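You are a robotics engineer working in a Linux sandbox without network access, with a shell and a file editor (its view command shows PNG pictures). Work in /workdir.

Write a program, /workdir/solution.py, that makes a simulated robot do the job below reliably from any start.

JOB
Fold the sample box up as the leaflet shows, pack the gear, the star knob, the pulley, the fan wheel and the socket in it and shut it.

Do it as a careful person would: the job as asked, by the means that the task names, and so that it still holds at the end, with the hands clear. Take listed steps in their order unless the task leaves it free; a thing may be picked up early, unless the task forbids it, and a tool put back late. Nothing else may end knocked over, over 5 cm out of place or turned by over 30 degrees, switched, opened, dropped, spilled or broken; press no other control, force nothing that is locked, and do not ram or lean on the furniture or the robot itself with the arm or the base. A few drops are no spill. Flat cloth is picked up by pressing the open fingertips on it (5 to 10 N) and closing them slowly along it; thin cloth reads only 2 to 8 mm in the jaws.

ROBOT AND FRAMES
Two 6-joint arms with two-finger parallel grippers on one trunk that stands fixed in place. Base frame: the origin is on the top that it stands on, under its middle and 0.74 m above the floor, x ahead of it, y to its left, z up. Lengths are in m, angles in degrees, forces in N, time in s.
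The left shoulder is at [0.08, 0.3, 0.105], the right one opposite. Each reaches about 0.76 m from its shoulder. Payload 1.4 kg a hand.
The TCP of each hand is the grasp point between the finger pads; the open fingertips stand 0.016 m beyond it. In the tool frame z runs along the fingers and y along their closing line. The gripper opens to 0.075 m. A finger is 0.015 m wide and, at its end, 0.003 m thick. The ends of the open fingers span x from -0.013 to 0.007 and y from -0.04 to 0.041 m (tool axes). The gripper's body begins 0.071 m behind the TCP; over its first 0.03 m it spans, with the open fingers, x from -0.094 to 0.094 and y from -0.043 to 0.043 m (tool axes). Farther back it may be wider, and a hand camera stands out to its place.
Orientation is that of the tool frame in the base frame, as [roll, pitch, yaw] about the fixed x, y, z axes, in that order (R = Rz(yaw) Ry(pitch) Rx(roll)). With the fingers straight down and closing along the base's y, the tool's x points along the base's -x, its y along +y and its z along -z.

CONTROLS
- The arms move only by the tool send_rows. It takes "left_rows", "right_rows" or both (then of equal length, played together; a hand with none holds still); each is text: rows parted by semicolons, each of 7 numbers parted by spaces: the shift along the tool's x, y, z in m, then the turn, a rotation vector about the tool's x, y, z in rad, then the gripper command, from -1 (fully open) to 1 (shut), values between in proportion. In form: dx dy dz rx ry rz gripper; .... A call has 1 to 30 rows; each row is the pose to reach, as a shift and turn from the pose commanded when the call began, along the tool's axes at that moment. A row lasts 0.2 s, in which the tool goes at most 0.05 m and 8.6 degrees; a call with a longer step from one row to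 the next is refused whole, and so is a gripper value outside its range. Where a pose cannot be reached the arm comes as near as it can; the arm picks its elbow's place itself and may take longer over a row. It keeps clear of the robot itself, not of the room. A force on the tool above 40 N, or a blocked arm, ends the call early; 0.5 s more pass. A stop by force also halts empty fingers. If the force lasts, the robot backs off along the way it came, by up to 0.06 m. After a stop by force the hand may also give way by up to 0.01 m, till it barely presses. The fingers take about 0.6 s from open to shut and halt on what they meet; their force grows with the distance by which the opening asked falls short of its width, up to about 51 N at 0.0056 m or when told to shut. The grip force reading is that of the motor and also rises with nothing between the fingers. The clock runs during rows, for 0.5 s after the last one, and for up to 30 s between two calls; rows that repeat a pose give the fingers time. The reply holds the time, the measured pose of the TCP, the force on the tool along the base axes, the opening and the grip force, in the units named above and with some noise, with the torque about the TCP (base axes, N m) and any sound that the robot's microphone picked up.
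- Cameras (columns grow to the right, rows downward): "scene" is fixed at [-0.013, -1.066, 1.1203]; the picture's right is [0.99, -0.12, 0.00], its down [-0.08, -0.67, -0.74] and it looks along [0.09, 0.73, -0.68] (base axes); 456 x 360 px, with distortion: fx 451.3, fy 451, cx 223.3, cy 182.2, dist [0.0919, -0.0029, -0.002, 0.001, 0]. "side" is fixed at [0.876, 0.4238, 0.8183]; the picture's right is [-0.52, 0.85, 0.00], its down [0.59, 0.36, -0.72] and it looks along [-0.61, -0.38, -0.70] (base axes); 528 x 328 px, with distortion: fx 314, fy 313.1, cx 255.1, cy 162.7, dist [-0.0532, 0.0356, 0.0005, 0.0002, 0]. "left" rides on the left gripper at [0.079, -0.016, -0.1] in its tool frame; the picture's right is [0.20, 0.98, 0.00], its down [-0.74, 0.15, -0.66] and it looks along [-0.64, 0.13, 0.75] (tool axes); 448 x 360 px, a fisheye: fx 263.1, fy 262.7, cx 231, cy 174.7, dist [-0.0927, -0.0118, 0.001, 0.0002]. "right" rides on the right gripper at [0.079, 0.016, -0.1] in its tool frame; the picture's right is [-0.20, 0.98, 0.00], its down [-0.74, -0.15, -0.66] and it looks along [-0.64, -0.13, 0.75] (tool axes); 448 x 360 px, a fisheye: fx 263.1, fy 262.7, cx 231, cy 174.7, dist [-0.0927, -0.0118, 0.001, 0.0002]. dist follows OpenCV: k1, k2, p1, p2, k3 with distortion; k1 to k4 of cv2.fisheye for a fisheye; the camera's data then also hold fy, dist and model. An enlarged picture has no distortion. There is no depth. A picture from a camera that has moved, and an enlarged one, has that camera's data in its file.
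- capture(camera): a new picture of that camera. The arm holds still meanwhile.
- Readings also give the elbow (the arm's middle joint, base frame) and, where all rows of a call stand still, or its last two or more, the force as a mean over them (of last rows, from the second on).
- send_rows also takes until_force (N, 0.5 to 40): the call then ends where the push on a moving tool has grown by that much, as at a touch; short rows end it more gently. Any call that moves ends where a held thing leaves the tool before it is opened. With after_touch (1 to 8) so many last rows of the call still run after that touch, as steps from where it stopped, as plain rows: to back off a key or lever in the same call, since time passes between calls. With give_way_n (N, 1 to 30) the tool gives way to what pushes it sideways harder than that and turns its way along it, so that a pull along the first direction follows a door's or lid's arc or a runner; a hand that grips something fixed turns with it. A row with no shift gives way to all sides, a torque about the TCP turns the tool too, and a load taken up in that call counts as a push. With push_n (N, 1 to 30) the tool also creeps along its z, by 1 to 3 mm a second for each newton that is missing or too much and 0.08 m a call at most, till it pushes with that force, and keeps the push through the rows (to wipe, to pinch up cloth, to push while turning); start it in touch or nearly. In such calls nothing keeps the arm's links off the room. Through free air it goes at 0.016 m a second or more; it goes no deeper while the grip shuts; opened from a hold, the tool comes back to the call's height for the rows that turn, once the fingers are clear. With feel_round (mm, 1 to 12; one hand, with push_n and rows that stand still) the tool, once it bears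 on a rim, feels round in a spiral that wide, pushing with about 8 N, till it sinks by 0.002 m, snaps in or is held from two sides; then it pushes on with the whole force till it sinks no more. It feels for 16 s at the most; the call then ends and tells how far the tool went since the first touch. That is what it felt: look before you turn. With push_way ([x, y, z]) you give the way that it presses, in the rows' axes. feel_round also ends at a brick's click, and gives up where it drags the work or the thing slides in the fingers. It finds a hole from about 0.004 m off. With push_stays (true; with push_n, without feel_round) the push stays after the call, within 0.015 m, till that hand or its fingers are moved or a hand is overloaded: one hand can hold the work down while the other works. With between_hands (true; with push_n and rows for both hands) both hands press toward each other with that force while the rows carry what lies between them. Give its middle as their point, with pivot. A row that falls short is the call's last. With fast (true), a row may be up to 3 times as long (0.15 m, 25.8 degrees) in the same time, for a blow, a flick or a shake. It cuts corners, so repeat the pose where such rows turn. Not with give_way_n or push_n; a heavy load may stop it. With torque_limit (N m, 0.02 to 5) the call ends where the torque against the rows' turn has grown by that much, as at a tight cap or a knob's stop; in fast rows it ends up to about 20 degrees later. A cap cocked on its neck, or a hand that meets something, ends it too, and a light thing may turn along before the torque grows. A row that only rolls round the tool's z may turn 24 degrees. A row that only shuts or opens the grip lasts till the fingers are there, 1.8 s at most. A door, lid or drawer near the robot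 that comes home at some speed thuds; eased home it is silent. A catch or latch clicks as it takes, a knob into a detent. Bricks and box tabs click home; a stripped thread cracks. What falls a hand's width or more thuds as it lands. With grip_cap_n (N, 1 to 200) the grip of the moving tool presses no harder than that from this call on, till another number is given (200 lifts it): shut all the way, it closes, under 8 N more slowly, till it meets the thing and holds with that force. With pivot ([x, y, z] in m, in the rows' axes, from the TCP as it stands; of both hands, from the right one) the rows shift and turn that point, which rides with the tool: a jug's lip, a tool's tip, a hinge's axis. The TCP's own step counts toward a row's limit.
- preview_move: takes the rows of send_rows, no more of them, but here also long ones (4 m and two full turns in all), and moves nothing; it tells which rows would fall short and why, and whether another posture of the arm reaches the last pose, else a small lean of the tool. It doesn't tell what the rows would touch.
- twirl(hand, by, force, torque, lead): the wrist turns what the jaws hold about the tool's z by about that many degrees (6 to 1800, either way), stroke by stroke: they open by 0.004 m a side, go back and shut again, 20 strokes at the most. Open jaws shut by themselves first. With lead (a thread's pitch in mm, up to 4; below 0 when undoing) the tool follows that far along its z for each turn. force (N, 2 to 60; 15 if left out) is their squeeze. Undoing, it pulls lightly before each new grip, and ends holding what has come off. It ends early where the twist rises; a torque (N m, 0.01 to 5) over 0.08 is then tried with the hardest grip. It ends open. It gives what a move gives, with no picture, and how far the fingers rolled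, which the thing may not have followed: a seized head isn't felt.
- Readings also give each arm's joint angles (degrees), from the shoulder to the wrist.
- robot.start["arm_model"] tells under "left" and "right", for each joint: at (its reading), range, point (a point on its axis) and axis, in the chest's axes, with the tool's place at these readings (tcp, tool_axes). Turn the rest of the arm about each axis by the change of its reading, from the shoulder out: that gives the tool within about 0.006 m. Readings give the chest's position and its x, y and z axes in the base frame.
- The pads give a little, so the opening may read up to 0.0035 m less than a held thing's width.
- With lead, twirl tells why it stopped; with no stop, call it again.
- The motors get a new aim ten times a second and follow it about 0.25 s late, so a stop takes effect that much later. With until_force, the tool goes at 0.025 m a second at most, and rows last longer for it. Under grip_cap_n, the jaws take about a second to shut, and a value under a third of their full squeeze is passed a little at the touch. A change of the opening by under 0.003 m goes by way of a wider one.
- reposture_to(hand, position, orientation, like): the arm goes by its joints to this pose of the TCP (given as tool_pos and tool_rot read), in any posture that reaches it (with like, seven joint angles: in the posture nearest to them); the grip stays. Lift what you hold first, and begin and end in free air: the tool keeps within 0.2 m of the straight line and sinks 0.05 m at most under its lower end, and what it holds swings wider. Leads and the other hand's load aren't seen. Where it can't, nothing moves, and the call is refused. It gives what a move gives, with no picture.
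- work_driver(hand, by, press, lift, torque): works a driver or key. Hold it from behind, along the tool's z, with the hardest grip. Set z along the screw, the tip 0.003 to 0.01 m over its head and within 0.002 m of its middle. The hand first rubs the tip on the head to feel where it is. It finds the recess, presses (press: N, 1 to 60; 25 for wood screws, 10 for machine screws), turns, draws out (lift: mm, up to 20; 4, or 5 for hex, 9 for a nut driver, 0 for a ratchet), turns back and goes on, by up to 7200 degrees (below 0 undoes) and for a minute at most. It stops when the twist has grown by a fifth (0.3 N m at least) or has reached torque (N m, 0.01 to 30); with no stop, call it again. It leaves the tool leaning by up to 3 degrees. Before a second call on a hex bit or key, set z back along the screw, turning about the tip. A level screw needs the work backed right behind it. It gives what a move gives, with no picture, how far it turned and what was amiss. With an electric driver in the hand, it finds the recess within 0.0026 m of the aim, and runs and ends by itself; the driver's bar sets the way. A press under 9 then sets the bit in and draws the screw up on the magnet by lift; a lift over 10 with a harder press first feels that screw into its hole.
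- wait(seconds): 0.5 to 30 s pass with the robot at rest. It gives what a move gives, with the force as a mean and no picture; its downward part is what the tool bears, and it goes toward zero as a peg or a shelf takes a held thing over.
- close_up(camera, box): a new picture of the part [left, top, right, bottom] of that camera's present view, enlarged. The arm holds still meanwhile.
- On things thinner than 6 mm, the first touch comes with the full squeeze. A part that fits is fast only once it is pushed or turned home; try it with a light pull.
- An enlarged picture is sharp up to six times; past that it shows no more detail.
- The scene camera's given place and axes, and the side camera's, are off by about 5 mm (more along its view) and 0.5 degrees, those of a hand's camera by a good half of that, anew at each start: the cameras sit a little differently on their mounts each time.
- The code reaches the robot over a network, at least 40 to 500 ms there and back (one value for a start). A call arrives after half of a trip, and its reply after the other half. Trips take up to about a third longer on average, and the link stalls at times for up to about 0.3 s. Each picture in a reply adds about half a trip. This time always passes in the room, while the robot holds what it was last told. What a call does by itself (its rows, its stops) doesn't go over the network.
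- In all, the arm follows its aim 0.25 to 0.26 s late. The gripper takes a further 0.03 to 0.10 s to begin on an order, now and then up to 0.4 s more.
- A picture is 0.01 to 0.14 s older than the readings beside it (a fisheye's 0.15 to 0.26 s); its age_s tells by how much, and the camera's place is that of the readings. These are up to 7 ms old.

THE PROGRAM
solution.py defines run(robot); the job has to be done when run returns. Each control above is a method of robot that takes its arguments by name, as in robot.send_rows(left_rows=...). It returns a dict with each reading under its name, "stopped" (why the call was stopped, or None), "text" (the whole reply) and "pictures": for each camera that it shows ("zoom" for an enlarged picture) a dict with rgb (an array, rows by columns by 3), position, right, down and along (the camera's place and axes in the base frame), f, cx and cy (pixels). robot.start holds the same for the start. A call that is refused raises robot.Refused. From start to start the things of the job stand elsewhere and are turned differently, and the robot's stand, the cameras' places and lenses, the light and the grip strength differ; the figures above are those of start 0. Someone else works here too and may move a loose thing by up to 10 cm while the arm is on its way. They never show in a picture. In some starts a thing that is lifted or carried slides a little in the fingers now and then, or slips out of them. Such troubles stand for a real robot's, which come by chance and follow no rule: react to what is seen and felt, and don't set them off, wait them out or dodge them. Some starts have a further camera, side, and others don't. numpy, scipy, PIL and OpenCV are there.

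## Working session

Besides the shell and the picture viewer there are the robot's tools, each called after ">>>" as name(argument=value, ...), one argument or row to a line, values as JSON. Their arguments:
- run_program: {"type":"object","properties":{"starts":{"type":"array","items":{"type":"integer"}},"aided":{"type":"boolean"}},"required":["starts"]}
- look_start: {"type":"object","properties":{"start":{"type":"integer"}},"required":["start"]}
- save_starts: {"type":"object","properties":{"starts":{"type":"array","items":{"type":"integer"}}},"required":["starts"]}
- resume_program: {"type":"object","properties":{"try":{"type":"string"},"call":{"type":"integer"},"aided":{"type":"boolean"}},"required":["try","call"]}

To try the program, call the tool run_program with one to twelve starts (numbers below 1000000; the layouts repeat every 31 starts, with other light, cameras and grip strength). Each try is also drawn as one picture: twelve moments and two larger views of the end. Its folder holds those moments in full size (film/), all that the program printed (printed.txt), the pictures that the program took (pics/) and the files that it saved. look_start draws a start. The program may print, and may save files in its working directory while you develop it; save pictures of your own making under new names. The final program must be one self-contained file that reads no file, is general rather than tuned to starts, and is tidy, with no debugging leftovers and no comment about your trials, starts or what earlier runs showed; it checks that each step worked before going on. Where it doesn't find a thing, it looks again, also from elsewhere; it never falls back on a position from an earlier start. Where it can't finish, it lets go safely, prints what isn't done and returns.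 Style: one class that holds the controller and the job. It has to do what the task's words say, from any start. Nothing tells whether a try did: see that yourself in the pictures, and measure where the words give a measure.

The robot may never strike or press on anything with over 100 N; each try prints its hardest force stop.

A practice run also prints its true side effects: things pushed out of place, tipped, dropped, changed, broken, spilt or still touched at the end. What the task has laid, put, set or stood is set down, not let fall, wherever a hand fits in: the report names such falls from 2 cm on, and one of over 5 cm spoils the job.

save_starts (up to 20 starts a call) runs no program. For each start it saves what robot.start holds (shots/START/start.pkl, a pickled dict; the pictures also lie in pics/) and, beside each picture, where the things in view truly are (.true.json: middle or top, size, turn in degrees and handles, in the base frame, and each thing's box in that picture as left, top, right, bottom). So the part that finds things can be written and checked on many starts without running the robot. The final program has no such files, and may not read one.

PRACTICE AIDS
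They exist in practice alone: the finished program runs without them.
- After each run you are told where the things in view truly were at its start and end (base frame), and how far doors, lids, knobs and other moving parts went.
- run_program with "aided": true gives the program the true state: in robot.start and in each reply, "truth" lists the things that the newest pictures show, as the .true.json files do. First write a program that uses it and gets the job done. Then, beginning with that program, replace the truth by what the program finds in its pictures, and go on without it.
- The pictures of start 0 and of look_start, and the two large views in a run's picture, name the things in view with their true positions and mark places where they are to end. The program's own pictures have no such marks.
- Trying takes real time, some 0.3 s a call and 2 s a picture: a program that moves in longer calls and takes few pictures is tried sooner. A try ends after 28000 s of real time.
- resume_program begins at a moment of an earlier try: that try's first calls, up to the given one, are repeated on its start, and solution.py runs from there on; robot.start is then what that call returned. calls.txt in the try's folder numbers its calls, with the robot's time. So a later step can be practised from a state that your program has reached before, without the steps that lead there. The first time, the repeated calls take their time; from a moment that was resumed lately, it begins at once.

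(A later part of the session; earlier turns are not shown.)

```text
truly, at the start (base frame, m): sample box middle [0.284, 0.092, 0.002], turned 53.0 degrees; gear middle [0.391, 0.469, 0.017], turned -141.0 degrees; sample box inside top [0.283, 0.093, 0.003], turned 53.0 degrees; star knob middle [0.329, 0.419, 0.017], turned -141.0 degrees; pulley middle [0.44, 0.409, 0.017], turned -141.0 degrees; fan wheel middle [0.378, 0.358, 0.017], turned -141.0 degrees; socket middle [0.489, 0.348, 0.017], turned -141.0 degrees; sample board middle [0.405, 0.388, 0.004], turned -141.0 degrees; sample box right side middle [0.35, 0.18, 0.002], turned to 0.0 degrees (shut 90.0, open 0.0); sample box right back ear middle [0.271, 0.239, 0.002], turned to 0.0 degrees (shut 90.0, open 0.0); sample box right front ear middle [0.431, 0.118, 0.002], turned to -0.0 degrees (shut 90.0, open 0.0); sample box right lid wing middle [0.187, 0.289, 0.002], turned to 0.0 degrees (shut 90.0, open 0.0); sample box back wall middle [0.205, 0.152, 0.002], turned to -0.0 degrees (shut 90.0, open 0.0); sample box left front ear middle [0.3, -0.056, 0.002], turned to -0.0 degrees (shut 90.0, open 0.0); sample box front wall middle [0.364, 0.033, 0.002], turned to -0.0 degrees (shut 90.0, open 0.0); sample box wall top middle [0.384, 0.017, 0.002], turned to -0.0 degrees (shut 90.0, open 0.0)
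truly, at the end (base frame, m): sample box middle [0.305, -0.019, 0.002], turned -1.0 degrees; gear middle [0.261, 0.017, 0.012], turned -144.0 degrees; sample box inside top [0.305, -0.018, 0.003], turned -1.0 degrees; star knob middle [0.35, 0.013, 0.012], turned -138.0 degrees; pulley middle [0.261, -0.043, 0.012], turned -155.0 degrees; fan wheel middle [0.354, -0.049, 0.012], turned -149.0 degrees; socket middle [0.308, -0.018, 0.012], turned 179.0 degrees; sample board middle [0.405, 0.388, 0.004], turned -141.0 degrees; sample box back wall middle [0.306, 0.058, 0.024], turned to 87.3 degrees (shut 90.0, open 0.0); sample box right back ear middle [0.368, 0.053, 0.024], turned to 89.3 degrees (shut 90.0, open 0.0); sample box left back ear middle [0.245, 0.055, 0.024], turned to 89.3 degrees (shut 90.0, open 0.0); sample box lid middle [0.305, -0.012, 0.045], turned to 93.7 degrees (shut 90.0, open 0.0); sample box right lid wing middle [0.386, -0.016, 0.028], turned to 93.2 degrees (shut 90.0, open 0.0); sample box left lid wing middle [0.224, -0.014, 0.028], turned to 93.0 degrees (shut 90.0, open 0.0); sample box right side middle [0.392, -0.021, 0.024], turned to 89.3 degrees (shut 90.0, open 0.0); sample box left side middle [0.219, -0.018, 0.024], turned to 89.3 degrees (shut 90.0, open 0.0)
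truly, parts that move: sample box right side turns from 90 (shut) to 0 (open) degrees: 0 at the start, 0 to 141.1 on the way, 89.3 at the end; sample box right back ear turns from 90 (shut) to 0 (open) degrees: 0 at the start, -13.8 to 147.8 on the way, 89.3 at the end; sample box right front ear turns from 90 (shut) to 0 (open) degrees: -0 at the start, -13.8 to 153.2 on the way, 89.6 at the end; sample box right lid wing turns from 90 (shut) to 0 (open) degrees: 0 at the start, 0 to 164.5 on the way, 93.2 at the end; sample box back wall turns from 90 (shut) to 0 (open) degrees: -0 at the start, -0.1 to 90.7 on the way, 87.3 at the end; sample box left front ear turns from 90 (shut) to 0 (open) degrees: -0 at the start, -12.5 to 137.9 on the way, 89.6 at the end; sample box front wall turns from 90 (shut) to 0 (open) degrees: -0 at the start, -0 to 92.6 on the way, 89.3 at the end; sample box wall top turns from 90 (shut) to 0 (open) degrees: -0 at the start, -0 to 102.4 on the way, 89.7 at the end
DONE after shut the lid

start 164: the program ran to its end; ended at 958 s after 635 calls; force stops 0; side effects: none; picture: runs/061_start164/film.png
truly, at the start (base frame, m): sample box middle [0.22, 0.027, 0.002], turned 44.0 degrees; gear middle [0.446, 0.218, 0.017], turned 48.0 degrees; sample box inside top [0.218, 0.028, 0.003], turned 44.0 degrees; star knob middle [0.5, 0.278, 0.017], turned 48.0 degrees; pulley middle [0.388, 0.271, 0.017], turned 48.0 degrees; fan wheel middle [0.442, 0.33, 0.017], turned 48.0 degrees; socket middle [0.33, 0.323, 0.017], turned 48.0 degrees; sample board middle [0.419, 0.296, 0.004], turned 48.0 degrees; sample box right back ear middle [0.228, 0.173, 0.002], turned to 0.0 degrees (shut 90.0, open 0.0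); sample box right side middle [0.298, 0.103, 0.002], turned to 0.0 degrees (shut 90.0, open 0.0); sample box inner wall middle [0.325, -0.081, 0.002], turned to 0.0 degrees (shut 90.0, open 0.0); sample box wall top middle [0.307, -0.063, 0.002], turned to -0.0 degrees (shut 90.0, open 0.0); sample box right lid wing middle [0.153, 0.236, 0.002], turned to 0.0 degrees (shut 90.0, open 0.0); sample box left front ear middle [0.213, -0.122, 0.002], turned to -0.0 degrees (shut 90.0, open 0.0); sample box right front ear middle [0.369, 0.03, 0.002], turned to -0.0 degrees (shut 90.0, open 0.0); sample box front wall middle [0.289, -0.044, 0.002], turned to -0.0 degrees (shut 90.0, open 0.0)
truly, at the end (base frame, m): sample box middle [0.309, -0.017, 0.002], turned 0.0 degrees; gear middle [0.264, 0.015, 0.012], turned -53.0 degrees; sample box inside top [0.309, -0.016, 0.003], turned 0.0 degrees; star knob middle [0.356, 0.015, 0.012], turned 48.0 degrees; pulley middle [0.262, -0.047, 0.012], turned 30.0 degrees; fan wheel middle [0.356, -0.048, 0.012], turned 57.0 degrees; socket middle [0.312, -0.016, 0.012], turned 74.0 degrees; sample board middle [0.419, 0.296, 0.004], turned 48.0 degrees; sample box back wall middle [0.309, 0.06, 0.024], turned to 87.3 degrees (shut 90.0, open 0.0); sample box right back ear middle [0.371, 0.056, 0.024], turned to 89.4 degrees (shut 90.0, open 0.0); sample box left back ear middle [0.248, 0.056, 0.024], turned to 89.4 degrees (shut 90.0, open 0.0); sample box lid middle [0.309, -0.01, 0.045], turned to 94.1 degrees (shut 90.0, open 0.0); sample box right lid wing middle [0.39, -0.013, 0.028], turned to 95.0 degrees (shut 90.0, open 0.0); sample box left lid wing middle [0.229, -0.013, 0.028], turned to 94.1 degrees (shut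 90.0, open 0.0); sample box right side middle [0.396, -0.017, 0.024], turned to 89.6 degrees (shut 90.0, open 0.0); sample box left side middle [0.223, -0.017, 0.024], turned to 89.4 degrees (shut 90.0, open 0.0)
truly, parts that move: sample box right back ear turns from 90 (shut) to 0 (open) degrees: 0 at the start, -16.8 to 154.3 on the way, 89.4 at the end; sample box right side turns from 90 (shut) to 0 (open) degrees: 0 at the start, 0 to 142 on the way, 89.6 at the end; sample box inner wall turns from 90 (shut) to 0 (open) degrees: 0 at the start, 0 to 110.1 on the way, 87.9 at the end; sample box wall top turns from 90 (shut) to 0 (open) degrees: -0 at the start, -0 to 101.6 on the way, 91.2 at the end; sample box right lid wing turns from 90 (shut) to 0 (open) degrees: 0 at the start, 0 to 166.3 on the way, 95 at the end; sample box left front ear turns from 90 (shut) to 0 (open) degrees: -0 at the start, -24 to 140.3 on the way, 89.6 at the end; sample box right front ear turns from 90 (shut) to 0 (open) degrees: -0 at the start, -16.8 to 148.1 on the way, 89.6 at the end; sample box front wall turns from 90 (shut) to 0 (open) degrees: -0 at the start, -0.1 to 91.7 on the way, 89.3 at the end
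DONE after shut the lid

start 159: the program ran to its end; ended at 1138 s after 640 calls; force stops 0; side effects: none; picture: runs/061_start159/film.png
truly, at the start (base frame, m): sample box middle [0.271, 0.073, 0.002], turned 38.0 degrees; gear middle [0.438, 0.278, 0.017], turned -43.0 degrees; sample box inside top [0.27, 0.074, 0.003], turned 38.0 degrees; star knob middle [0.496, 0.223, 0.017], turned -43.0 degrees; pulley middle [0.491, 0.335, 0.017], turned -43.0 degrees; fan wheel middle [0.55, 0.28, 0.017], turned -43.0 degrees; socket middle [0.545, 0.392, 0.017], turned -43.0 degrees; sample board middle [0.516, 0.303, 0.004], turned -43.0 degrees; sample box right back ear middle [0.295, 0.218, 0.002], turned to 0.0 degrees (shut 90.0, open 0.0); sample box right side middle [0.357, 0.14, 0.002], turned to 0.0 degrees (shut 90.0, open 0.0); sample box right lid wing middle [0.227, 0.288, 0.002], turned to 0.0 degrees (shut 90.0, open 0.0); sample box back wall middle [0.209, 0.151, 0.002], turned to -0.0 degrees (shut 90.0, open 0.0); sample box right front ear middle [0.419, 0.06, 0.002], turned to -0.0 degrees (shut 90.0, open 0.0); sample box inner wall middle [0.364, -0.045, 0.002], turned to 0.0 degrees (shut 90.0, open 0.0); sample box lid middle [0.151, 0.225, 0.002], turned to 0.0 degrees (shut 90.0, open 0.0); sample box left front ear middle [0.248, -0.075, 0.002], turned to -0.0 degrees (shut 90.0, open 0.0)
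truly, at the end (base frame, m): sample box middle [0.304, -0.018, 0.002], turned -1.0 degrees; gear middle [0.257, 0.015, 0.012], turned -42.0 degrees; sample box inside top [0.304, -0.016, 0.003], turned -1.0 degrees; star knob middle [0.354, 0.015, 0.012], turned -20.0 degrees; pulley middle [0.256, -0.046, 0.012], turned -96.0 degrees; fan wheel middle [0.353, -0.049, 0.012], turned -49.0 degrees; socket middle [0.306, -0.016, 0.012], turned -92.0 degrees; sample board middle [0.516, 0.303, 0.004], turned -43.0 degrees; sample box back wall middle [0.305, 0.06, 0.024], turned to 87.3 degrees (shut 90.0, open 0.0); sample box right back ear middle [0.366, 0.055, 0.024], turned to 89.4 degrees (shut 90.0, open 0.0); sample box left back ear middle [0.244, 0.057, 0.024], turned to 89.3 degrees (shut 90.0, open 0.0); sample box lid middle [0.304, -0.01, 0.046], turned to 93.5 degrees (shut 90.0, open 0.0); sample box right lid wing middle [0.385, -0.014, 0.029], turned to 95.6 degrees (shut 90.0, open 0.0); sample box left lid wing middle [0.223, -0.012, 0.028], turned to 93.4 degrees (shut 90.0, open 0.0); sample box right side middle [0.391, -0.018, 0.024], turned to 89.5 degrees (shut 90.0, open 0.0); sample box left side middle [0.217, -0.017, 0.024], turned to 89.3 degrees (shut 90.0, open 0.0)
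truly, parts that move: sample box right back ear turns from 90 (shut) to 0 (open) degrees: 0 at the start, -18.8 to 157.2 on the way, 89.4 at the end; sample box right side turns from 90 (shut) to 0 (open) degrees: 0 at the start, 0 to 142.9 on the way, 89.5 at the end; sample box right lid wing turns from 90 (shut) to 0 (open) degrees: 0 at the start, 0 to 166.4 on the way, 95.6 at the end; sample box back wall turns from 90 (shut) to 0 (open) degrees: -0 at the start, -0.1 to 91.2 on the way, 87.3 at the end; sample box right front ear turns from 90 (shut) to 0 (open) degrees: -0 at the start, -18.9 to 147.7 on the way, 89.6 at the end; sample box inner wall turns from 90 (shut) to 0 (open) degrees: 0 at the start, 0 to 107.6 on the way, 89.1 at the end; sample box lid turns from 90 (shut) to 0 (open) degrees: 0 at the start, -0.6 to 93.5 on the way, 93.5 at the end; sample box left front ear turns from 90 (shut) to 0 (open) degrees: -0 at the start, -24.2 to 137.6 on the way, 89.6 at the end
DONE after shut the lid
```

```bash
cd /workdir; grep -H "Trying again\|Looking again\|force" runs/061_*/dev.txt | cut -c1-200 | head -40; for d in runs/061_*; do echo $d; sed -n '/MARK.*pack the socket/,$p' $d/dev.txt | grep "look\| in \|press" | cut -c1-170; done
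```

```text
runs/061_start170/dev.txt:Trying again to fold the right front ear: no posture was found for the arms.
runs/061_start176/dev.txt:  >> 369 stopped in row 4 (left hand): the force on the tool passed its limit at 40 N (the readings are from after the stop); the commanded pose is now the measured one
runs/061_start176/dev.txt:Trying again to lift the right lid wing: the left arm was stopped: stopped in row 4 (left hand): the force on the tool passed its limit at 40 N (the readings are from after t
runs/061_start184/dev.txt:Looking again: the pictures of the flat box do not agree.
runs/061_start156
584 look  | err box [1.8 -0.5] 0.1  share 0.84 cpu 0.1
589 look  | err box [1.9 -0.3] 0.1  share 0.76 cpu 0.1
602 look moved [-2.0 -2.1] 0 rbe=90 | err box [1.7 -0.8] -0.3 lf-3 lbe-3 rbe-7 llw-3 share 0.87 cpu 1.1
626 in r at [-1.0 -48 59] lag [1.0 -0.0 0.6] F [-0.4 -2.1 2.1] w 30.5 moved [-2.5 3.5] 0 l=83 lf=96
631 look moved [-2.5 3.5] 0  | err box [2.0 -0.3] 0.0 rbe-7 lf+19 rlw+3 share 0.86 cpu 0.8
634 press r at [-1.6 -55 47] lag [1.6 3.0 1.5] F [-0.8 0.1 1.3] w 0.0 bw=87 l=93 lf=86
640 look  | err box [2.2 -0.5] -0.1 lf+15 l-3 share 0.81 cpu 1.6
runs/061_start157
596 look  | err box [-0.0 -0.2] 0.0  share 0.88 cpu 0.1
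605 look  | err box [1.2 -0.3] -0.1 lf-3 share 0.84 cpu 0.1
609 look  | err box [0.8 -0.5] -0.1 lf-3 share 0.84 cpu 0.1
614 look  | err box [1.0 0.5] -0.1  share 0.79 cpu 0.1
627 look rbe=90 | err box [0.4 -0.5] 0.0 rbe-6 share 0.86 cpu 1.4
651 in r at [-1.6 -48 59] lag [1.6 -1.8 0.1] F [0.8 -1.4 1.0] w 30.6 moved [-0.4 4.8] 0 l=83 lf=91
656 look moved [-0.4 4.8] 0  | err box [0.4 -0.0] -0.3 rbe-6 lf+16 share 0.87 cpu 0.8
659 press r at [-1.7 -54 45] lag [1.7 2.4 2.9] F [-0.5 -0.2 3.0] w 0.1 l=93 lf=85
665 look  | err box [0.3 -0.7] -0.1 lf+17 l-3 share 0.81 cpu 1.7
runs/061_start159
582 look moved [-2.5 0.9] 0  | err box [2.5 -0.7] -0.4 lf-3 rbe-3 share 0.75 cpu 0.1
587 look moved [-2.5 0.9] 0  | err box [2.7 2.2] -0.2  share 0.75 cpu 0.1
600 look moved [-3.0 -2.5] 0 rbe=91 | err box [2.1 -0.3] 0.1 lbe-5 rbe-5 share 0.90 cpu 1.1
624 in r at [-0.2 -48 59] lag [0.2 -0.6 0.8] F [0.0 -2.2 4.0] w 30.6 moved [-3.0 4.5] -0 l=84 lf=92
629 look moved [-2.7 4.4] -0  | err box [2.1 -1.1] -0.1 bw-3 l+3 lbe-3 rbe-4 lf+3 share 0.84 cpu 0.9
632 press r at [-1.1 -55 46] lag [1.1 2.5 1.6] F [0.1 -0.2 1.3] w 0.1 moved [-2.4 0.8] -0 bw=87 l=93 lf=86
638 look moved [-2.4 0.8] -0  | err box [2.8 1.5] 0.7 lf+16 l-4 lbe-4 share 0.78 cpu 1.7
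runs/061_start162
578 look  | err box [1.9 -1.0] -0.1 lbe+3 share 0.91 cpu 0.1
587 look moved [-3.7 1.1] 1  | err box [2.0 0.9] -0.3  share 0.90 cpu 0.1
591 look  | err box [1.9 0.9] -0.3  share 0.89 cpu 0.1
596 look  | err box [1.8 1.8] -0.1  share 0.82 cpu 0.1
609 look moved [-1.8 -2.1] 0  | err box [1.6 0.3] 0.1 rbe-5 share 0.91 cpu 1.3
633 in r at [-1.1 -48 59] lag [1.1 -1.5 -0.1] F [1.8 -2.8 1.6] w 29.8 l=83 lf=104
638 look  | err box [2.0 0.7] 0.0 rbe-5 share 0.90 cpu 0.9
641 press r at [-0.9 -54 46] lag [0.9 2.1 2.5] F [-0.1 -0.6 1.9] w 0.0 bw=87 l=93 lf=85
647 look  | err box [1.6 0.5] -0.2 lf+17 l-3 rbe-4 share 0.75 cpu 1.9
runs/061_start164
577 look  | err box [0.1 0.0] -0.0  share 0.87 cpu 0.1
582 look  | err box [0.2 0.8] -0.2  share 0.82 cpu 0.1
595 look lbe=92 rbe=91 | err box [0.7 0.6] -0.1 rbe-6 share 0.89 cpu 1.5
619 in r at [-0.7 -48 59] lag [0.7 -0.0 0.6] F [-0.2 -2.2 1.5] w 30.2 bw=86 l=83 lf=99
624 look  | err box [1.0 0.4] -0.2 rbe-4 share 0.83 cpu 0.8
627 press r at [-1.9 -55 45] lag [1.9 3.3 2.8] F [0.1 -0.3 1.9] w 0.0 l=94 lf=85
633 look  | err box [0.7 -0.2] -0.6 lf+17 l-4 share 0.77 cpu 1.7
runs/061_start170
591 look  | err box [0.4 -1.1] -0.2 lf-6 share 0.90 cpu 0.1
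596 look  | err box [0.1 -1.3] -0.2 lf-6 share 0.80 cpu 0.1
609 look lbe=93 lf=50 rbe=93 | err box [0.3 -1.0] -0.1 bw-3 l+3 lbe-3 lf-10 rbe-5 share 0.89 cpu 1.2
633 in r at [-1.9 -49 58] lag [1.9 0.6 1.5] F [-0.5 -2.3 2.3] w 30.3 moved [-0.5 3.9] 0 l=85 lf=90
638 look moved [-0.4 3.8] 0  | err box [0.6 -0.6] -0.1 bw-3 lf+4 share 0.88 cpu 0.8
641 press r at [-2.0 -54 46] lag [2.0 2.1 1.9] F [-0.5 -0.4 2.0] w 0.1 bw=87 l=93 lf=86
647 look  | err box [0.0 -0.8] -0.1 bw-3 lf+16 share 0.85 cpu 1.9
runs/061_start174
597 look  | err box [0.9 1.4] -0.2 lf-3 share 0.82 cpu 0.1
602 look  | err box [0.9 2.4] -0.2 lf-3 share 0.83 cpu 0.1
615 look rbe=90 | err box [0.5 -1.7] -0.1 lbe-3 rbe-9 share 0.86 cpu 1.0
639 in r at [-1.1 -49 58] lag [1.1 -0.8 1.0] F [0.5 -2.5 2.5] w 30.2 bw=86 l=83 lf=104
644 look  | err box [0.6 -0.1] -0.2 rbe-7 lf+3 share 0.90 cpu 0.9
647 press r at [-1.0 -55 45] lag [1.0 3.3 2.9] F [0.6 0.7 2.9] w 0.2 l=93 lf=85
653 look  | err box [1.0 1.0] -0.1 lf+17 l-5 share 0.78 cpu 1.6
runs/061_start176
609 look  | err box [0.4 0.0] -0.5  share 0.85 cpu 0.1
614 look  | err box [0.4 0.1] -0.6  share 0.80 cpu 0.1
627 look moved [-0.5 -3.7] 0 lf=49 rbe=91 | err box [0.2 0.3] 0.1 lbe-3 rbe-7 share 0.91 cpu 1.3
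651 in r at [-0.8 -48 57] lag [0.8 2.0 2.3] F [0.6 -3.3 2.6] w 30.1 l=86 lf=98
656 look  | err box [0.5 0.4] 0.3 l-3 rbe-6 lf+20 share 0.80 cpu 0.9
659 press r at [-1.2 -55 46] lag [1.2 2.6 2.1] F [-0.1 0.0 2.3] w 0.0 l=93 lf=85
665 look  | err box [0.1 -0.4] 0.0 lf+16 share 0.80 cpu 1.8
runs/061_start178
576 look moved [2.5 -1.0] 0  | err box [-2.4 0.4] 0.2 wt-3 iw+3 share 0.89 cpu 0.1
581 look  | err box [-2.4 1.0] -0.1 wt-3 iw+3 share 0.86 cpu 0.1
594 look moved [2.6 -4.4] -0 lf=57 rbe=90 | err box [-2.7 0.8] 0.1 lf-3 lbe-6 rbe-7 wt-3 share 0.87 cpu 1.3
618 in r at [-0.7 -48 58] lag [0.7 0.8 1.2] F [1.8 -2.7 2.5] w 30.3 moved [2.9 2.4] -0 l=85
623 look moved [2.7 2.5] 0  | err box [-2.5 0.8] 0.0 lbe-6 rbe-7 wt-3 lf+9 share 0.84 cpu 0.8
626 press r at [-1.5 -54 46] lag [1.5 2.3 2.0] F [-0.7 -2.1 1.1] w 0.1 moved [2.4 -1.2] -0 l=93 lf=86
632 look moved [2.4 -1.2] -0  | err box [-2.3 0.9] 0.0 wt-3 lf+24 iw+3 l-4 lbe-10 rbe-11 share 0.83 cpu 2.0
runs/061_start181
601 look  | err box [1.2 -0.4] -0.2  share 0.86 cpu 0.1
606 look  | err box [1.3 0.9] -0.2 lf-3 share 0.84 cpu 0.1
619 look lbe=92 | err box [1.1 0.4] 0.3 lf-3 rbe-7 share 0.88 cpu 1.3
643 in r at [-1.8 -48 60] lag [1.8 -2.9 -0.6] F [-3.2 -3.0 0.8] w 30.0 l=83
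648 look l=81 | err box [1.1 -0.0] -0.0 rbe-5 share 0.92 cpu 0.9
651 press r at [-1.4 -55 45] lag [1.4 3.0 2.6] F [-0.1 0.3 1.4] w 0.1 bw=87 l=94 lf=85
657 look  | err box [0.7 0.0] 0.0 lf+25 l-4 rbe-6 share 0.82 cpu 1.8
runs/061_start183
586 look  | err box [1.2 -1.5] -0.2  share 0.81 cpu 0.1
591 look  | err box [1.3 1.6] -0.3 lf+5 share 0.80 cpu 0.1
604 look moved [-1.3 -2.9] 0 rbe=91 | err box [0.1 -2.0] -0.2 lf+5 rbe-5 share 0.91 cpu 2.7
628 in r at [-1.4 -48 59] lag [1.4 -0.7 0.5] F [-0.1 -2.4 2.2] w 30.6 moved [-0.2 4.4] 0 bw=86 l=83 lf=93
633 look moved [-0.4 4.1] 0  | err box [0.6 -1.8] -0.3 rbe-3 lf+19 share 0.83 cpu 0.8
636 press r at [-1.3 -55 45] lag [1.3 2.6 2.6] F [0.5 0.6 1.7] w 0.2 l=93 lf=85
642 look  | err box [0.4 -1.0] -0.4 lf+25 l-6 share 0.76 cpu 2.0
runs/061_start184
618 look  | err box [-0.6 0.8] -0.4  share 0.84 cpu 0.1
627 look  | err box [-1.0 0.5] -0.4  share 0.90 cpu 0.1
631 look  | err box [-1.0 0.6] -0.4 lf+3 share 0.88 cpu 0.1
636 look  | err box [-1.0 0.9] -0.5 lf+3 share 0.86 cpu 0.1
649 look moved [1.1 -2.8] 0 lbe=92 | err box [-1.8 0.1] -0.1 lf+3 rbe-3 share 0.90 cpu 1.5
673 in r at [-1.5 -49 59] lag [1.5 -1.1 0.2] F [-0.2 -2.7 2.2] w 30.3 l=83 lf=97
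678 look  | err box [-1.4 0.1] 0.3  share 0.87 cpu 1.0
681 press r at [-0.7 -55 46] lag [0.7 2.7 2.3] F [0.3 -0.4 1.0] w 0.0 bw=87 l=93 lf=86
687 look  | err box [-1.7 -0.2] 0.2 lf+9 l-5 share 0.84 cpu 1.8
```

```bash
cd /workdir; cat build.py; python3 build.py; sed -n 1,400p final.py
```

```text
import re,sys
s=open('/workdir/core.py').read()
s=''.join(l for l in s.splitlines(True) if not re.match(r'\s*self\.(note|mark)\(',l))
open('/workdir/final.py','w').write(s);compile(s,'final','exec');print(len(s.splitlines()),'lines')
2005 lines
"""Fold a roll-end mailer box, pack five parts in it and shut it.

Lengths are in mm, angles in degrees (joint angles in rad), forces in N. A hand's pose is that of its
fingertips. The box frame lies under the middle of the box's floor, with y toward the lid and z up.
"""
import re
from collections import namedtuple
from contextlib import suppress
from copy import copy
from functools import partial
from itertools import product

import cv2
import numpy as np
from scipy.ndimage import gaussian_filter, map_coordinates, maximum_filter
from scipy.optimize import least_squares
from scipy.spatial.distance import cdist

X, Y, Z = np.eye(3)

# Raised where a step cannot be done.
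Trouble = RuntimeError


# ---------------------------------------------------------------- poses

def unit(v):
    v = np.asarray(v, float)
    return v / np.linalg.norm(v, axis=-1, keepdims=True)


def cross(a, b):
    return np.array([a[1] * b[2] - a[2] * b[1], a[2] * b[0] - a[0] * b[2], a[0] * b[1] - a[1] * b[0]], float)


def sin(degrees):
    return np.sin(np.radians(degrees))


def cos(degrees):
    return np.cos(np.radians(degrees))


def heading(degrees):
    return np.array([cos(degrees), sin(degrees), 0.0])


def bearing(v):
    return np.degrees(np.arctan2(v[1], v[0]))


def leaning(toward, lean):
    """The direction that leans from straight down toward a bearing."""
    return heading(toward) * sin(lean) - Z * cos(lean)


def spin(axis, radians):
    """Rotation matrices about coordinate axis 0, 1 or 2."""
    i, j = (axis + 1) % 3, (axis + 2) % 3
    R = np.zeros(np.shape(radians) + (3, 3))
    R[..., axis, axis] = 1
    R[..., i, i] = R[..., j, j] = np.cos(radians)
    R[..., j, i] = np.sin(radians)
    R[..., i, j] = -R[..., j, i]
    return R


def from_rotvec(v):
    return cv2.Rodrigues(np.array(v, float))[0]


def to_rotvec(R):
    return cv2.Rodrigues(np.array(R, float))[0].ravel()


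def pose(R=np.eye(3), p=(0, 0, 0)):
    T = np.zeros(np.shape(R)[:-2] + (4, 4))
    T[..., :3, :3], T[..., :3, 3], T[..., 3, 3] = R, p, 1
    return T


def flat_pose(x, y, yaw):
    return pose(spin(2, np.radians(yaw)), (x, y, 0))


def nudge(v):
    """The pose made of a shift and a rotation vector."""
    return pose(from_rotvec(v[3:]), v[:3])


def tool(p, z=-Z, x=X):
    """A hand's pose: fingertips at p, fingers along z, the camera's side toward x."""
    z = unit(z)
    x = unit(x - z * (x @ z))
    return pose(np.array([x, cross(z, x), z]).T, p)


def ray(angle):
    """A direction in the box's long section: 0 is toward its front, 90 is up."""
    return Z * sin(angle) - Y * cos(angle)


def shifted(T, d):
    return pose(T[:3, :3], T[:3, 3] + d)


def apply(T, points):
    return np.asarray(points, float) @ T[:3, :3].T + T[:3, 3]


def blend(A, B, t):
    return pose(A[:3, :3] @ from_rotvec(t * to_rotvec(A[:3, :3].T @ B[:3, :3])), A[:3, 3] + t * (B[:3, 3] - A[:3, 3]))


def apart(A, B):
    """Distance and angle between two poses."""
    return np.linalg.norm(A[:3, 3] - B[:3, 3]), np.degrees(np.linalg.norm(to_rotvec(A[:3, :3].T @ B[:3, :3])))


inv = np.linalg.inv


# ---------------------------------------------------------------- the arms

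Arm = namedtuple('Arm', 'sign foot offsets')

HANDS = ('left', 'right')
OTHER = {'left': 'right', 'right': 'left'}
SIGN = {'left': 1, 'right': -1}
FOOT = {hand: np.array([60.0, 300.0 * sign, 0.0]) for hand, sign in SIGN.items()}
NOMINAL = {hand: Arm(sign, pose(p=FOOT[hand]), np.zeros(6)) for hand, sign in SIGN.items()}
FOOT_TILT = np.array([0, 0, 0, 0, np.radians(-0.85), 0])
LIMITS = np.radians([[-148, 173], [-38, 118], [26, 175], [-88, 88], [2, 178], [-118, 118]])
STIFFNESS = np.array([100, 270, 270, 20, 20, 15]) * 1000.0
SHOULDER = np.array([20, 0, 105.2])
UPPER_ARM, FOREARM, BEND, WRIST_LINK = 264.0, np.hypot(245, 60), np.arctan2(60, 245), 74.0
WRIST = np.array([-44.1, 0, -182.3])
FLIP = np.diag([-1.0, 1, -1])
TIP_TO_TCP = pose(p=(0, 0, -16))
OPEN = 75.0


def ball_row(link, first, last, count):
    return [(link, *ball) for ball in np.linspace(first, last, count)]


# Balls (link, x, y, z, radius) that cover upper arm, forearm, wrist and hand, without the fingers.
BALLS = np.array(
    ball_row(0, (0, 0, 0, 45), (264, 0, 0, 45), 2) + ball_row(0, (50, 0, 0, 33), (215, 0, 0, 33), 5)
    + ball_row(1, (50, 0, 60, 44), (245, 0, 60, 46), 2) + ball_row(1, (90, 0, 60, 36), (210, 0, 60, 36), 4)
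    + ball_row(1, (50, 0, 12, 41), (130, 0, 32, 41), 3)
    + [(2, 0, 0, 0, 42), (2, 42, 0, 0, 38), (2, 70, 0, 0, 41), (2, 42, 0, 42, 30)]
    + ball_row(3, (-44, 0, -150, 33), (-44, 0, -105, 33), 3) + [(3, -85, 0, -105, 20)]
    + [(3, x, y, -85, 18) for x in (-82, -56, -30, -6) for y in (-32, 0, 32)]
    + ball_row(3, (5, 0, -122, 9), (60, 0, -122, 9), 5) + [(3, 82, 0, -120, 22)])
RADII = BALLS[:, 4]
POST = np.array([(42 if z < 110 else 28) * heading(a) + z * Z for a in range(-90, 91, 60) for z in range(10, 300, 32)])
FIXED_BALLS = np.array([(0, 0, z, 45) for z in (10, 32)] + list(np.linspace((0, 0, 60, 26), (-166, 0, 543, 24), 24))
                       + [(*FOOT[hand][:2], z, 48) for hand in HANDS for z in (25, 65)])
FINGER_BALLS = np.array([(0, 1, -5, 8), (-5, 2, -16, 13), (-13, 4, -31, 20), (-20, 8, -52, 26), (-55, 12, -66, 22), (-12, 22, -80, 24)])
FINGER_OUTLINE = np.array([(-35.1, 0, -39), (-6.8, 0, 0), (6.5, 0, 0), (6.5, 2, 0), (7, 6.9, -30)])
FINGER_CORNERS = np.array([(x, y * side, z) for x, y, z in ((6, 2, 0), (-6, 2, 0), (7, 6.5, -30), (-34, 3, -30)) for side in (1, -1)])


def link_poses(arm, q):
    """Poses of upper arm, forearm, wrist and fingertips for the motors' angles q (..., 6)."""
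    q1, q2, q3, q4, q5, q6 = np.moveaxis(q + arm.offsets, -1, 0)
    swing = arm.foot[:3, :3] @ spin(2, -arm.sign * q1)

    def along(pitch, length):
        return (swing @ spin(1, pitch))[..., 2] * length

    shoulder = arm.foot[:3, 3] + swing @ SHOULDER
    elbow = shoulder + along(q2, UPPER_ARM)
    wrist = elbow + along(q2 + q3 - BEND, FOREARM) + along(q2 + q3 + q4, WRIST_LINK)
    pitched = swing @ spin(1, q2 + q3 + q4 - np.pi)
    R = pitched @ spin(0, arm.sign * (q5 - np.pi / 2)) @ spin(2, arm.sign * q6) @ FLIP
    return np.stack([pose(swing @ spin(1, q2 - np.pi / 2), shoulder), pose(swing @ spin(1, q2 + q3 - np.pi / 2), elbow),
                     pose(pitched, wrist), pose(R, wrist - R @ WRIST)], -3)


def forward(arm, q):
    return link_poses(arm, q)[..., 3, :, :]


def inverse(arm, T):
    """The motors' angles for fingertip poses T (..., 4, 4); out of reach, the elbow is straighter than its limit."""
    T = inv(arm.foot) @ T
    x, y, z = np.moveaxis(T[..., :3, :3] @ WRIST + T[..., :3, 3], -1, 0)
    swing = np.arctan2(y, x)
    M = spin(2, -swing) @ T[..., :3, :3] @ FLIP
    pitch = (np.arctan2(M[..., 0, 2], M[..., 2, 2]) + 1.4 * np.pi) % (2 * np.pi) - 0.4 * np.pi
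    out = np.hypot(x, y) - WRIST_LINK * np.sin(pitch) - SHOULDER[0]
    up = z - WRIST_LINK * np.cos(pitch) - SHOULDER[2]
    stretch = (out ** 2 + up ** 2 - UPPER_ARM ** 2 - FOREARM ** 2) / (2 * UPPER_ARM * FOREARM)
    elbow = np.arccos(np.clip(stretch, -1, 1))
    q2 = np.arctan2(out, up) - np.arctan2(FOREARM * np.sin(elbow), UPPER_ARM + FOREARM * np.cos(elbow))
    q3 = elbow + BEND
    return np.stack([-arm.sign * swing, q2, q3, pitch - q2 - q3,
                     np.pi / 2 - arm.sign * np.arcsin(np.clip(M[..., 1, 2], -1, 1)),
                     arm.sign * np.arctan2(M[..., 1, 0], M[..., 1, 1])], -1) - arm.offsets


def joint_room(q):
    return np.minimum(q - LIMITS[:, 0], LIMITS[:, 1] - q).min(-1)


def give(arm, q, force):
    """How far the soft joints give when the fingertips exert this force."""
    tips = forward(arm, q + np.vstack([np.zeros(6), 1e-4 * np.eye(6)]))[:, :3, 3]
    return (tips[1:] - tips[0]) @ force / 1e-4 / STIFFNESS


def ball_centres(arm, q):
    links = link_poses(arm, q)[..., BALLS[:, 0].astype(int), :3, :]
    return (links[..., :3] @ BALLS[:, 1:4, None])[..., 0] + links[..., 3]


def strides(balls):
    """How far the fastest of an arm's balls goes from each posture to the next."""
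    return np.linalg.norm(np.diff(balls, axis=0), axis=-1).max(1)


def bulk(arm, q):
    """An arm's balls, both where they truly are and where the robot's own guard takes them to be: (..., 2, balls, 3)."""
    return np.stack([ball_centres(model, q) for model in (arm, NOMINAL[HANDS[arm.sign < 0]])], -3)


def bulk_gap(many, others):
    """Least gap between each bulk in many and all the bulks in others."""
    gaps = []
    for mine, theirs in zip(np.moveaxis(many, -3, 0), np.moveaxis(others, -3, 0)):
        theirs = theirs.reshape(-1, 3)
        distance = cdist(mine.reshape(-1, 3), theirs) - np.tile(RADII, len(theirs) // len(RADII))
        gaps.append((distance.min(1).reshape(mine.shape[:-1]) - RADII).min(-1))
    return np.minimum(*gaps)


def own_gap(balls):
    """Least gap between an arm's hand and its upper arm, for each set of balls."""
    hand, upper = BALLS[:, 0] == 3, BALLS[:, 0] == 0
    distance = np.linalg.norm(balls[:, hand, None] - balls[:, None, upper], axis=-1)
    return (distance - RADII[hand, None] - RADII[upper]).min((1, 2))


def hand_gap(T, width, points):
    """Least gap between the points and the fingers and palm, for each pose in T (n, 4, 4)."""
    x, y, z = np.moveaxis((points - T[:, None, :3, 3]) @ T[:, :3, :3], -1, 0)
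    half = np.reshape(width, (-1, 1)) / 2
    y = np.abs(y) - half
    finger = [z, -z - 75, x - 7, (-x - np.interp(-z, [0, 50, 68], [7, 55, 97])) * 0.74,
              y - np.interp(-z, [0, 28, 50, 72], [2.5, 6.5, 17, 27]), -y - 9 * (half < 2)]
    palm = [z + 70, -z - 112, x - 9, -x - 100, y - np.maximum(30, 47 - half)]
    return np.minimum(np.max(finger, 0), np.max(palm, 0)).min(-1)


# ---------------------------------------------------------------- the box

CARD = 3.0
Panel = namedtuple('Panel', 'parent hinge out outline')


def panel(parent, hinge, out, outline, side=0):
    """A panel in the flat blank. With side -1 or 1 it is a left or right one, else outline is its right half."""
    if not side:
        outline = outline + [(-x, y) for x, y in outline[::-1]]
    mirror = np.array([side or 1, 1, 1])
    outline = np.array([(x, y, CARD / 2) for x, y in outline])[::side or 1]
    return Panel(parent, mirror * (*hinge, CARD / 2), mirror * (*out, 0.0), mirror * outline)


PANELS = {
    'floor': panel(None, (0, 76.5), (0, -1), [(86.5, -76.5), (86.5, 76.5)]),
    'front wall': panel('floor', (0, -76.5), (0, -1), [(86.5, -121.7), (86.5, -76.5)]),
    'wall top': panel('front wall', (0, -121.7), (0, -1), [(83.5, -128.4), (83.5, -121.7)]),
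    'inner wall': panel('wall top', (0, -128.4), (0, -1),
                        [(33, -170.5), (34, -173.5), (65, -173.5), (66, -170.5), (81.5, -170.5), (83.5, -128.4)]),
    'back wall': panel('floor', (0, 76.5), (0, 1), [(86.5, 76.5), (86.5, 121.6)]),
    'lid': panel('back wall', (0, 121.6), (0, 1), [(82, 121.6), (82, 264.5)]),
    'lid flap': panel('lid', (0, 264.5), (0, 1), [(78, 264.5), (65, 300.5)]),
}
for _name, _side in (('left', -1), ('right', 1)):
    PANELS[f'{_name} side'] = panel(
        'floor', (86.5, 0), (1, 0), [(86.5, -73.2), (132, -73.2), (132, 73.2), (86.5, 73.2)], _side)
    PANELS[f'{_name} front ear'] = panel(
        f'{_name} side', (110, -73.2), (0, -1),
        [(89.5, -73.2), (90, -131), (120, -131), (130.5, -112.5), (130.5, -73.2)], _side)
    PANELS[f'{_name} back ear'] = panel(
        f'{_name} side', (110, 73.2), (0, 1),
        [(130.5, 73.2), (130, 106.5), (119.5, 124.7), (89.5, 124.7), (89.5, 73.2)], _side)
    PANELS[f'{_name} lid wing'] = panel(
        'lid', (82, 204), (1, 0),
        [(82, 127), (92, 129.5), (101, 137), (110, 149.5), (118.5, 166.5), (118.5, 242), (82, 256.5)], _side)

FLAT = dict.fromkeys(PANELS, 0.0)
TRAY = ['left side', 'right side', 'left front ear', 'right front ear', 'front wall', 'wall top', 'inner wall']
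LIFTED = 12

# Where each part goes in the box.
SPOTS = {'gear': (-46, 33), 'star knob': (46, 33), 'pulley': (-46, -29), 'fan wheel': (46, -29), 'socket': (0, 2)}
PART_HEIGHT, BOARD_HEIGHT = 18.0, 8.0


def panel_poses(folds):
    """How each panel has moved from its place in the flat blank. The floor's angle is its tilt about its rear edge."""
    poses = {}
    for name, p in PANELS.items():
        R = from_rotvec(cross(p.out, Z) * np.radians(folds[name]))
        poses[name] = poses.get(p.parent, np.eye(4)) @ pose(R, p.hinge - R @ p.hinge)
    return poses


def reach_of(name):
    """How far a panel extends from its crease."""
    p = PANELS[name]
    return ((p.outline - p.hinge) @ p.out).max()


def family(name):
    """A panel and all that hang on it."""
    return [name] + [n for child, p in PANELS.items() if p.parent == name for n in family(child)]


def dots_on(outline):
    """Points all over a panel."""
    rim = [np.linspace(a, b, int(np.linalg.norm(b - a) / 9) + 1, endpoint=False)
           for a, b in zip(outline, np.roll(outline, -1, 0))]
    (x0, y0, _), (x1, y1, _) = outline.min(0), outline.max(0)
    inside = [(x, y, CARD / 2) for x, y in product(np.arange(x0, x1, 16), np.arange(y0, y1, 16))
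              if cv2.pointPolygonTest(outline[:, :2].astype(np.float32), (x, y), True) > 5]
    return np.vstack(rim + inside)


DOTS = {name: dots_on(p.outline) for name, p in PANELS.items()}


def lid_folds(back, lid, flap):
    return {'back wall': back, 'lid': lid, 'lid flap': flap}


def clears_front(folds):
    """Whether the lid flap ends above the front wall or inside it."""
    _, y, z = apply(panel_poses({**FLAT, **folds})['lid flap'], (0, 300.5, CARD / 2))
    return z > 46 or y > -69


AJAR = [folds for lid, flap in product(range(56, 96, 3), range(15, 112, 8)) if clears_front(folds := lid_folds(87, lid, flap))]


def crease_moment(name, angle):
    """The moment (N mm) with which a crease resists being folded this far for the first time."""
    stiffness = 68 if name.endswith('ear') else 210 if name.endswith('wing') else 130 if name.endswith('flap') else 250
    return stiffness * np.radians(0.4 * angle + 7)


def sprung_back(angle):
    """Where a panel comes to rest after it was folded this far."""
    return 0.62 * (angle - 12)


# ---------------------------------------------------------------- seeing

View = namedtuple('View', 'picture pose colour card shade range')
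Part = namedtuple('Part', 'place yaw')
Edges = namedtuple('Edges', 'points across owner outer')

NAMES = list(PANELS)
PLAN_CORNER = np.array([-140, -180])
LID_FACE = np.array(list(product(range(-63, 64, 7), range(138, 245, 7), [CARD / 2])))


def blank_plan():
    """The flat blank, a pixel a millimetre, with each panel's number."""
    plan = np.full((490, 280), 255, np.uint8)
    for number, p in enumerate(PANELS.values()):
        cv2.fillPoly(plan, [np.int32(np.round(p.outline[:, :2] - PLAN_CORNER))], number)
    return plan


def blank_rims():
    """Points along the panels' edges in the flat blank: rows of place, outward direction and panel number."""
    rows = []
    for number, p in enumerate(PANELS.values()):
        for a, b in zip(p.outline, np.roll(p.outline, -1, 0)):
            count = int(np.linalg.norm(b - a) / 6)
            rows += [(*(a + (b - a) * (k + 0.5) / count), *cross(unit(b - a), Z), number) for k in range(count)]
    return np.array(rows)


PLAN, RIMS = blank_plan(), blank_rims()
SWINGS = np.array([[other in family(name) and not (name == 'floor' and other in family('back wall')) for name in NAMES]
                   for other in NAMES])


def camera_pose(picture):
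    axes = np.array([picture[axis] for axis in ('right', 'down', 'along')], float).T
    return pose(from_rotvec(to_rotvec(axes)), np.multiply(picture['position'], 1000))


def grey_of(rgb):
```

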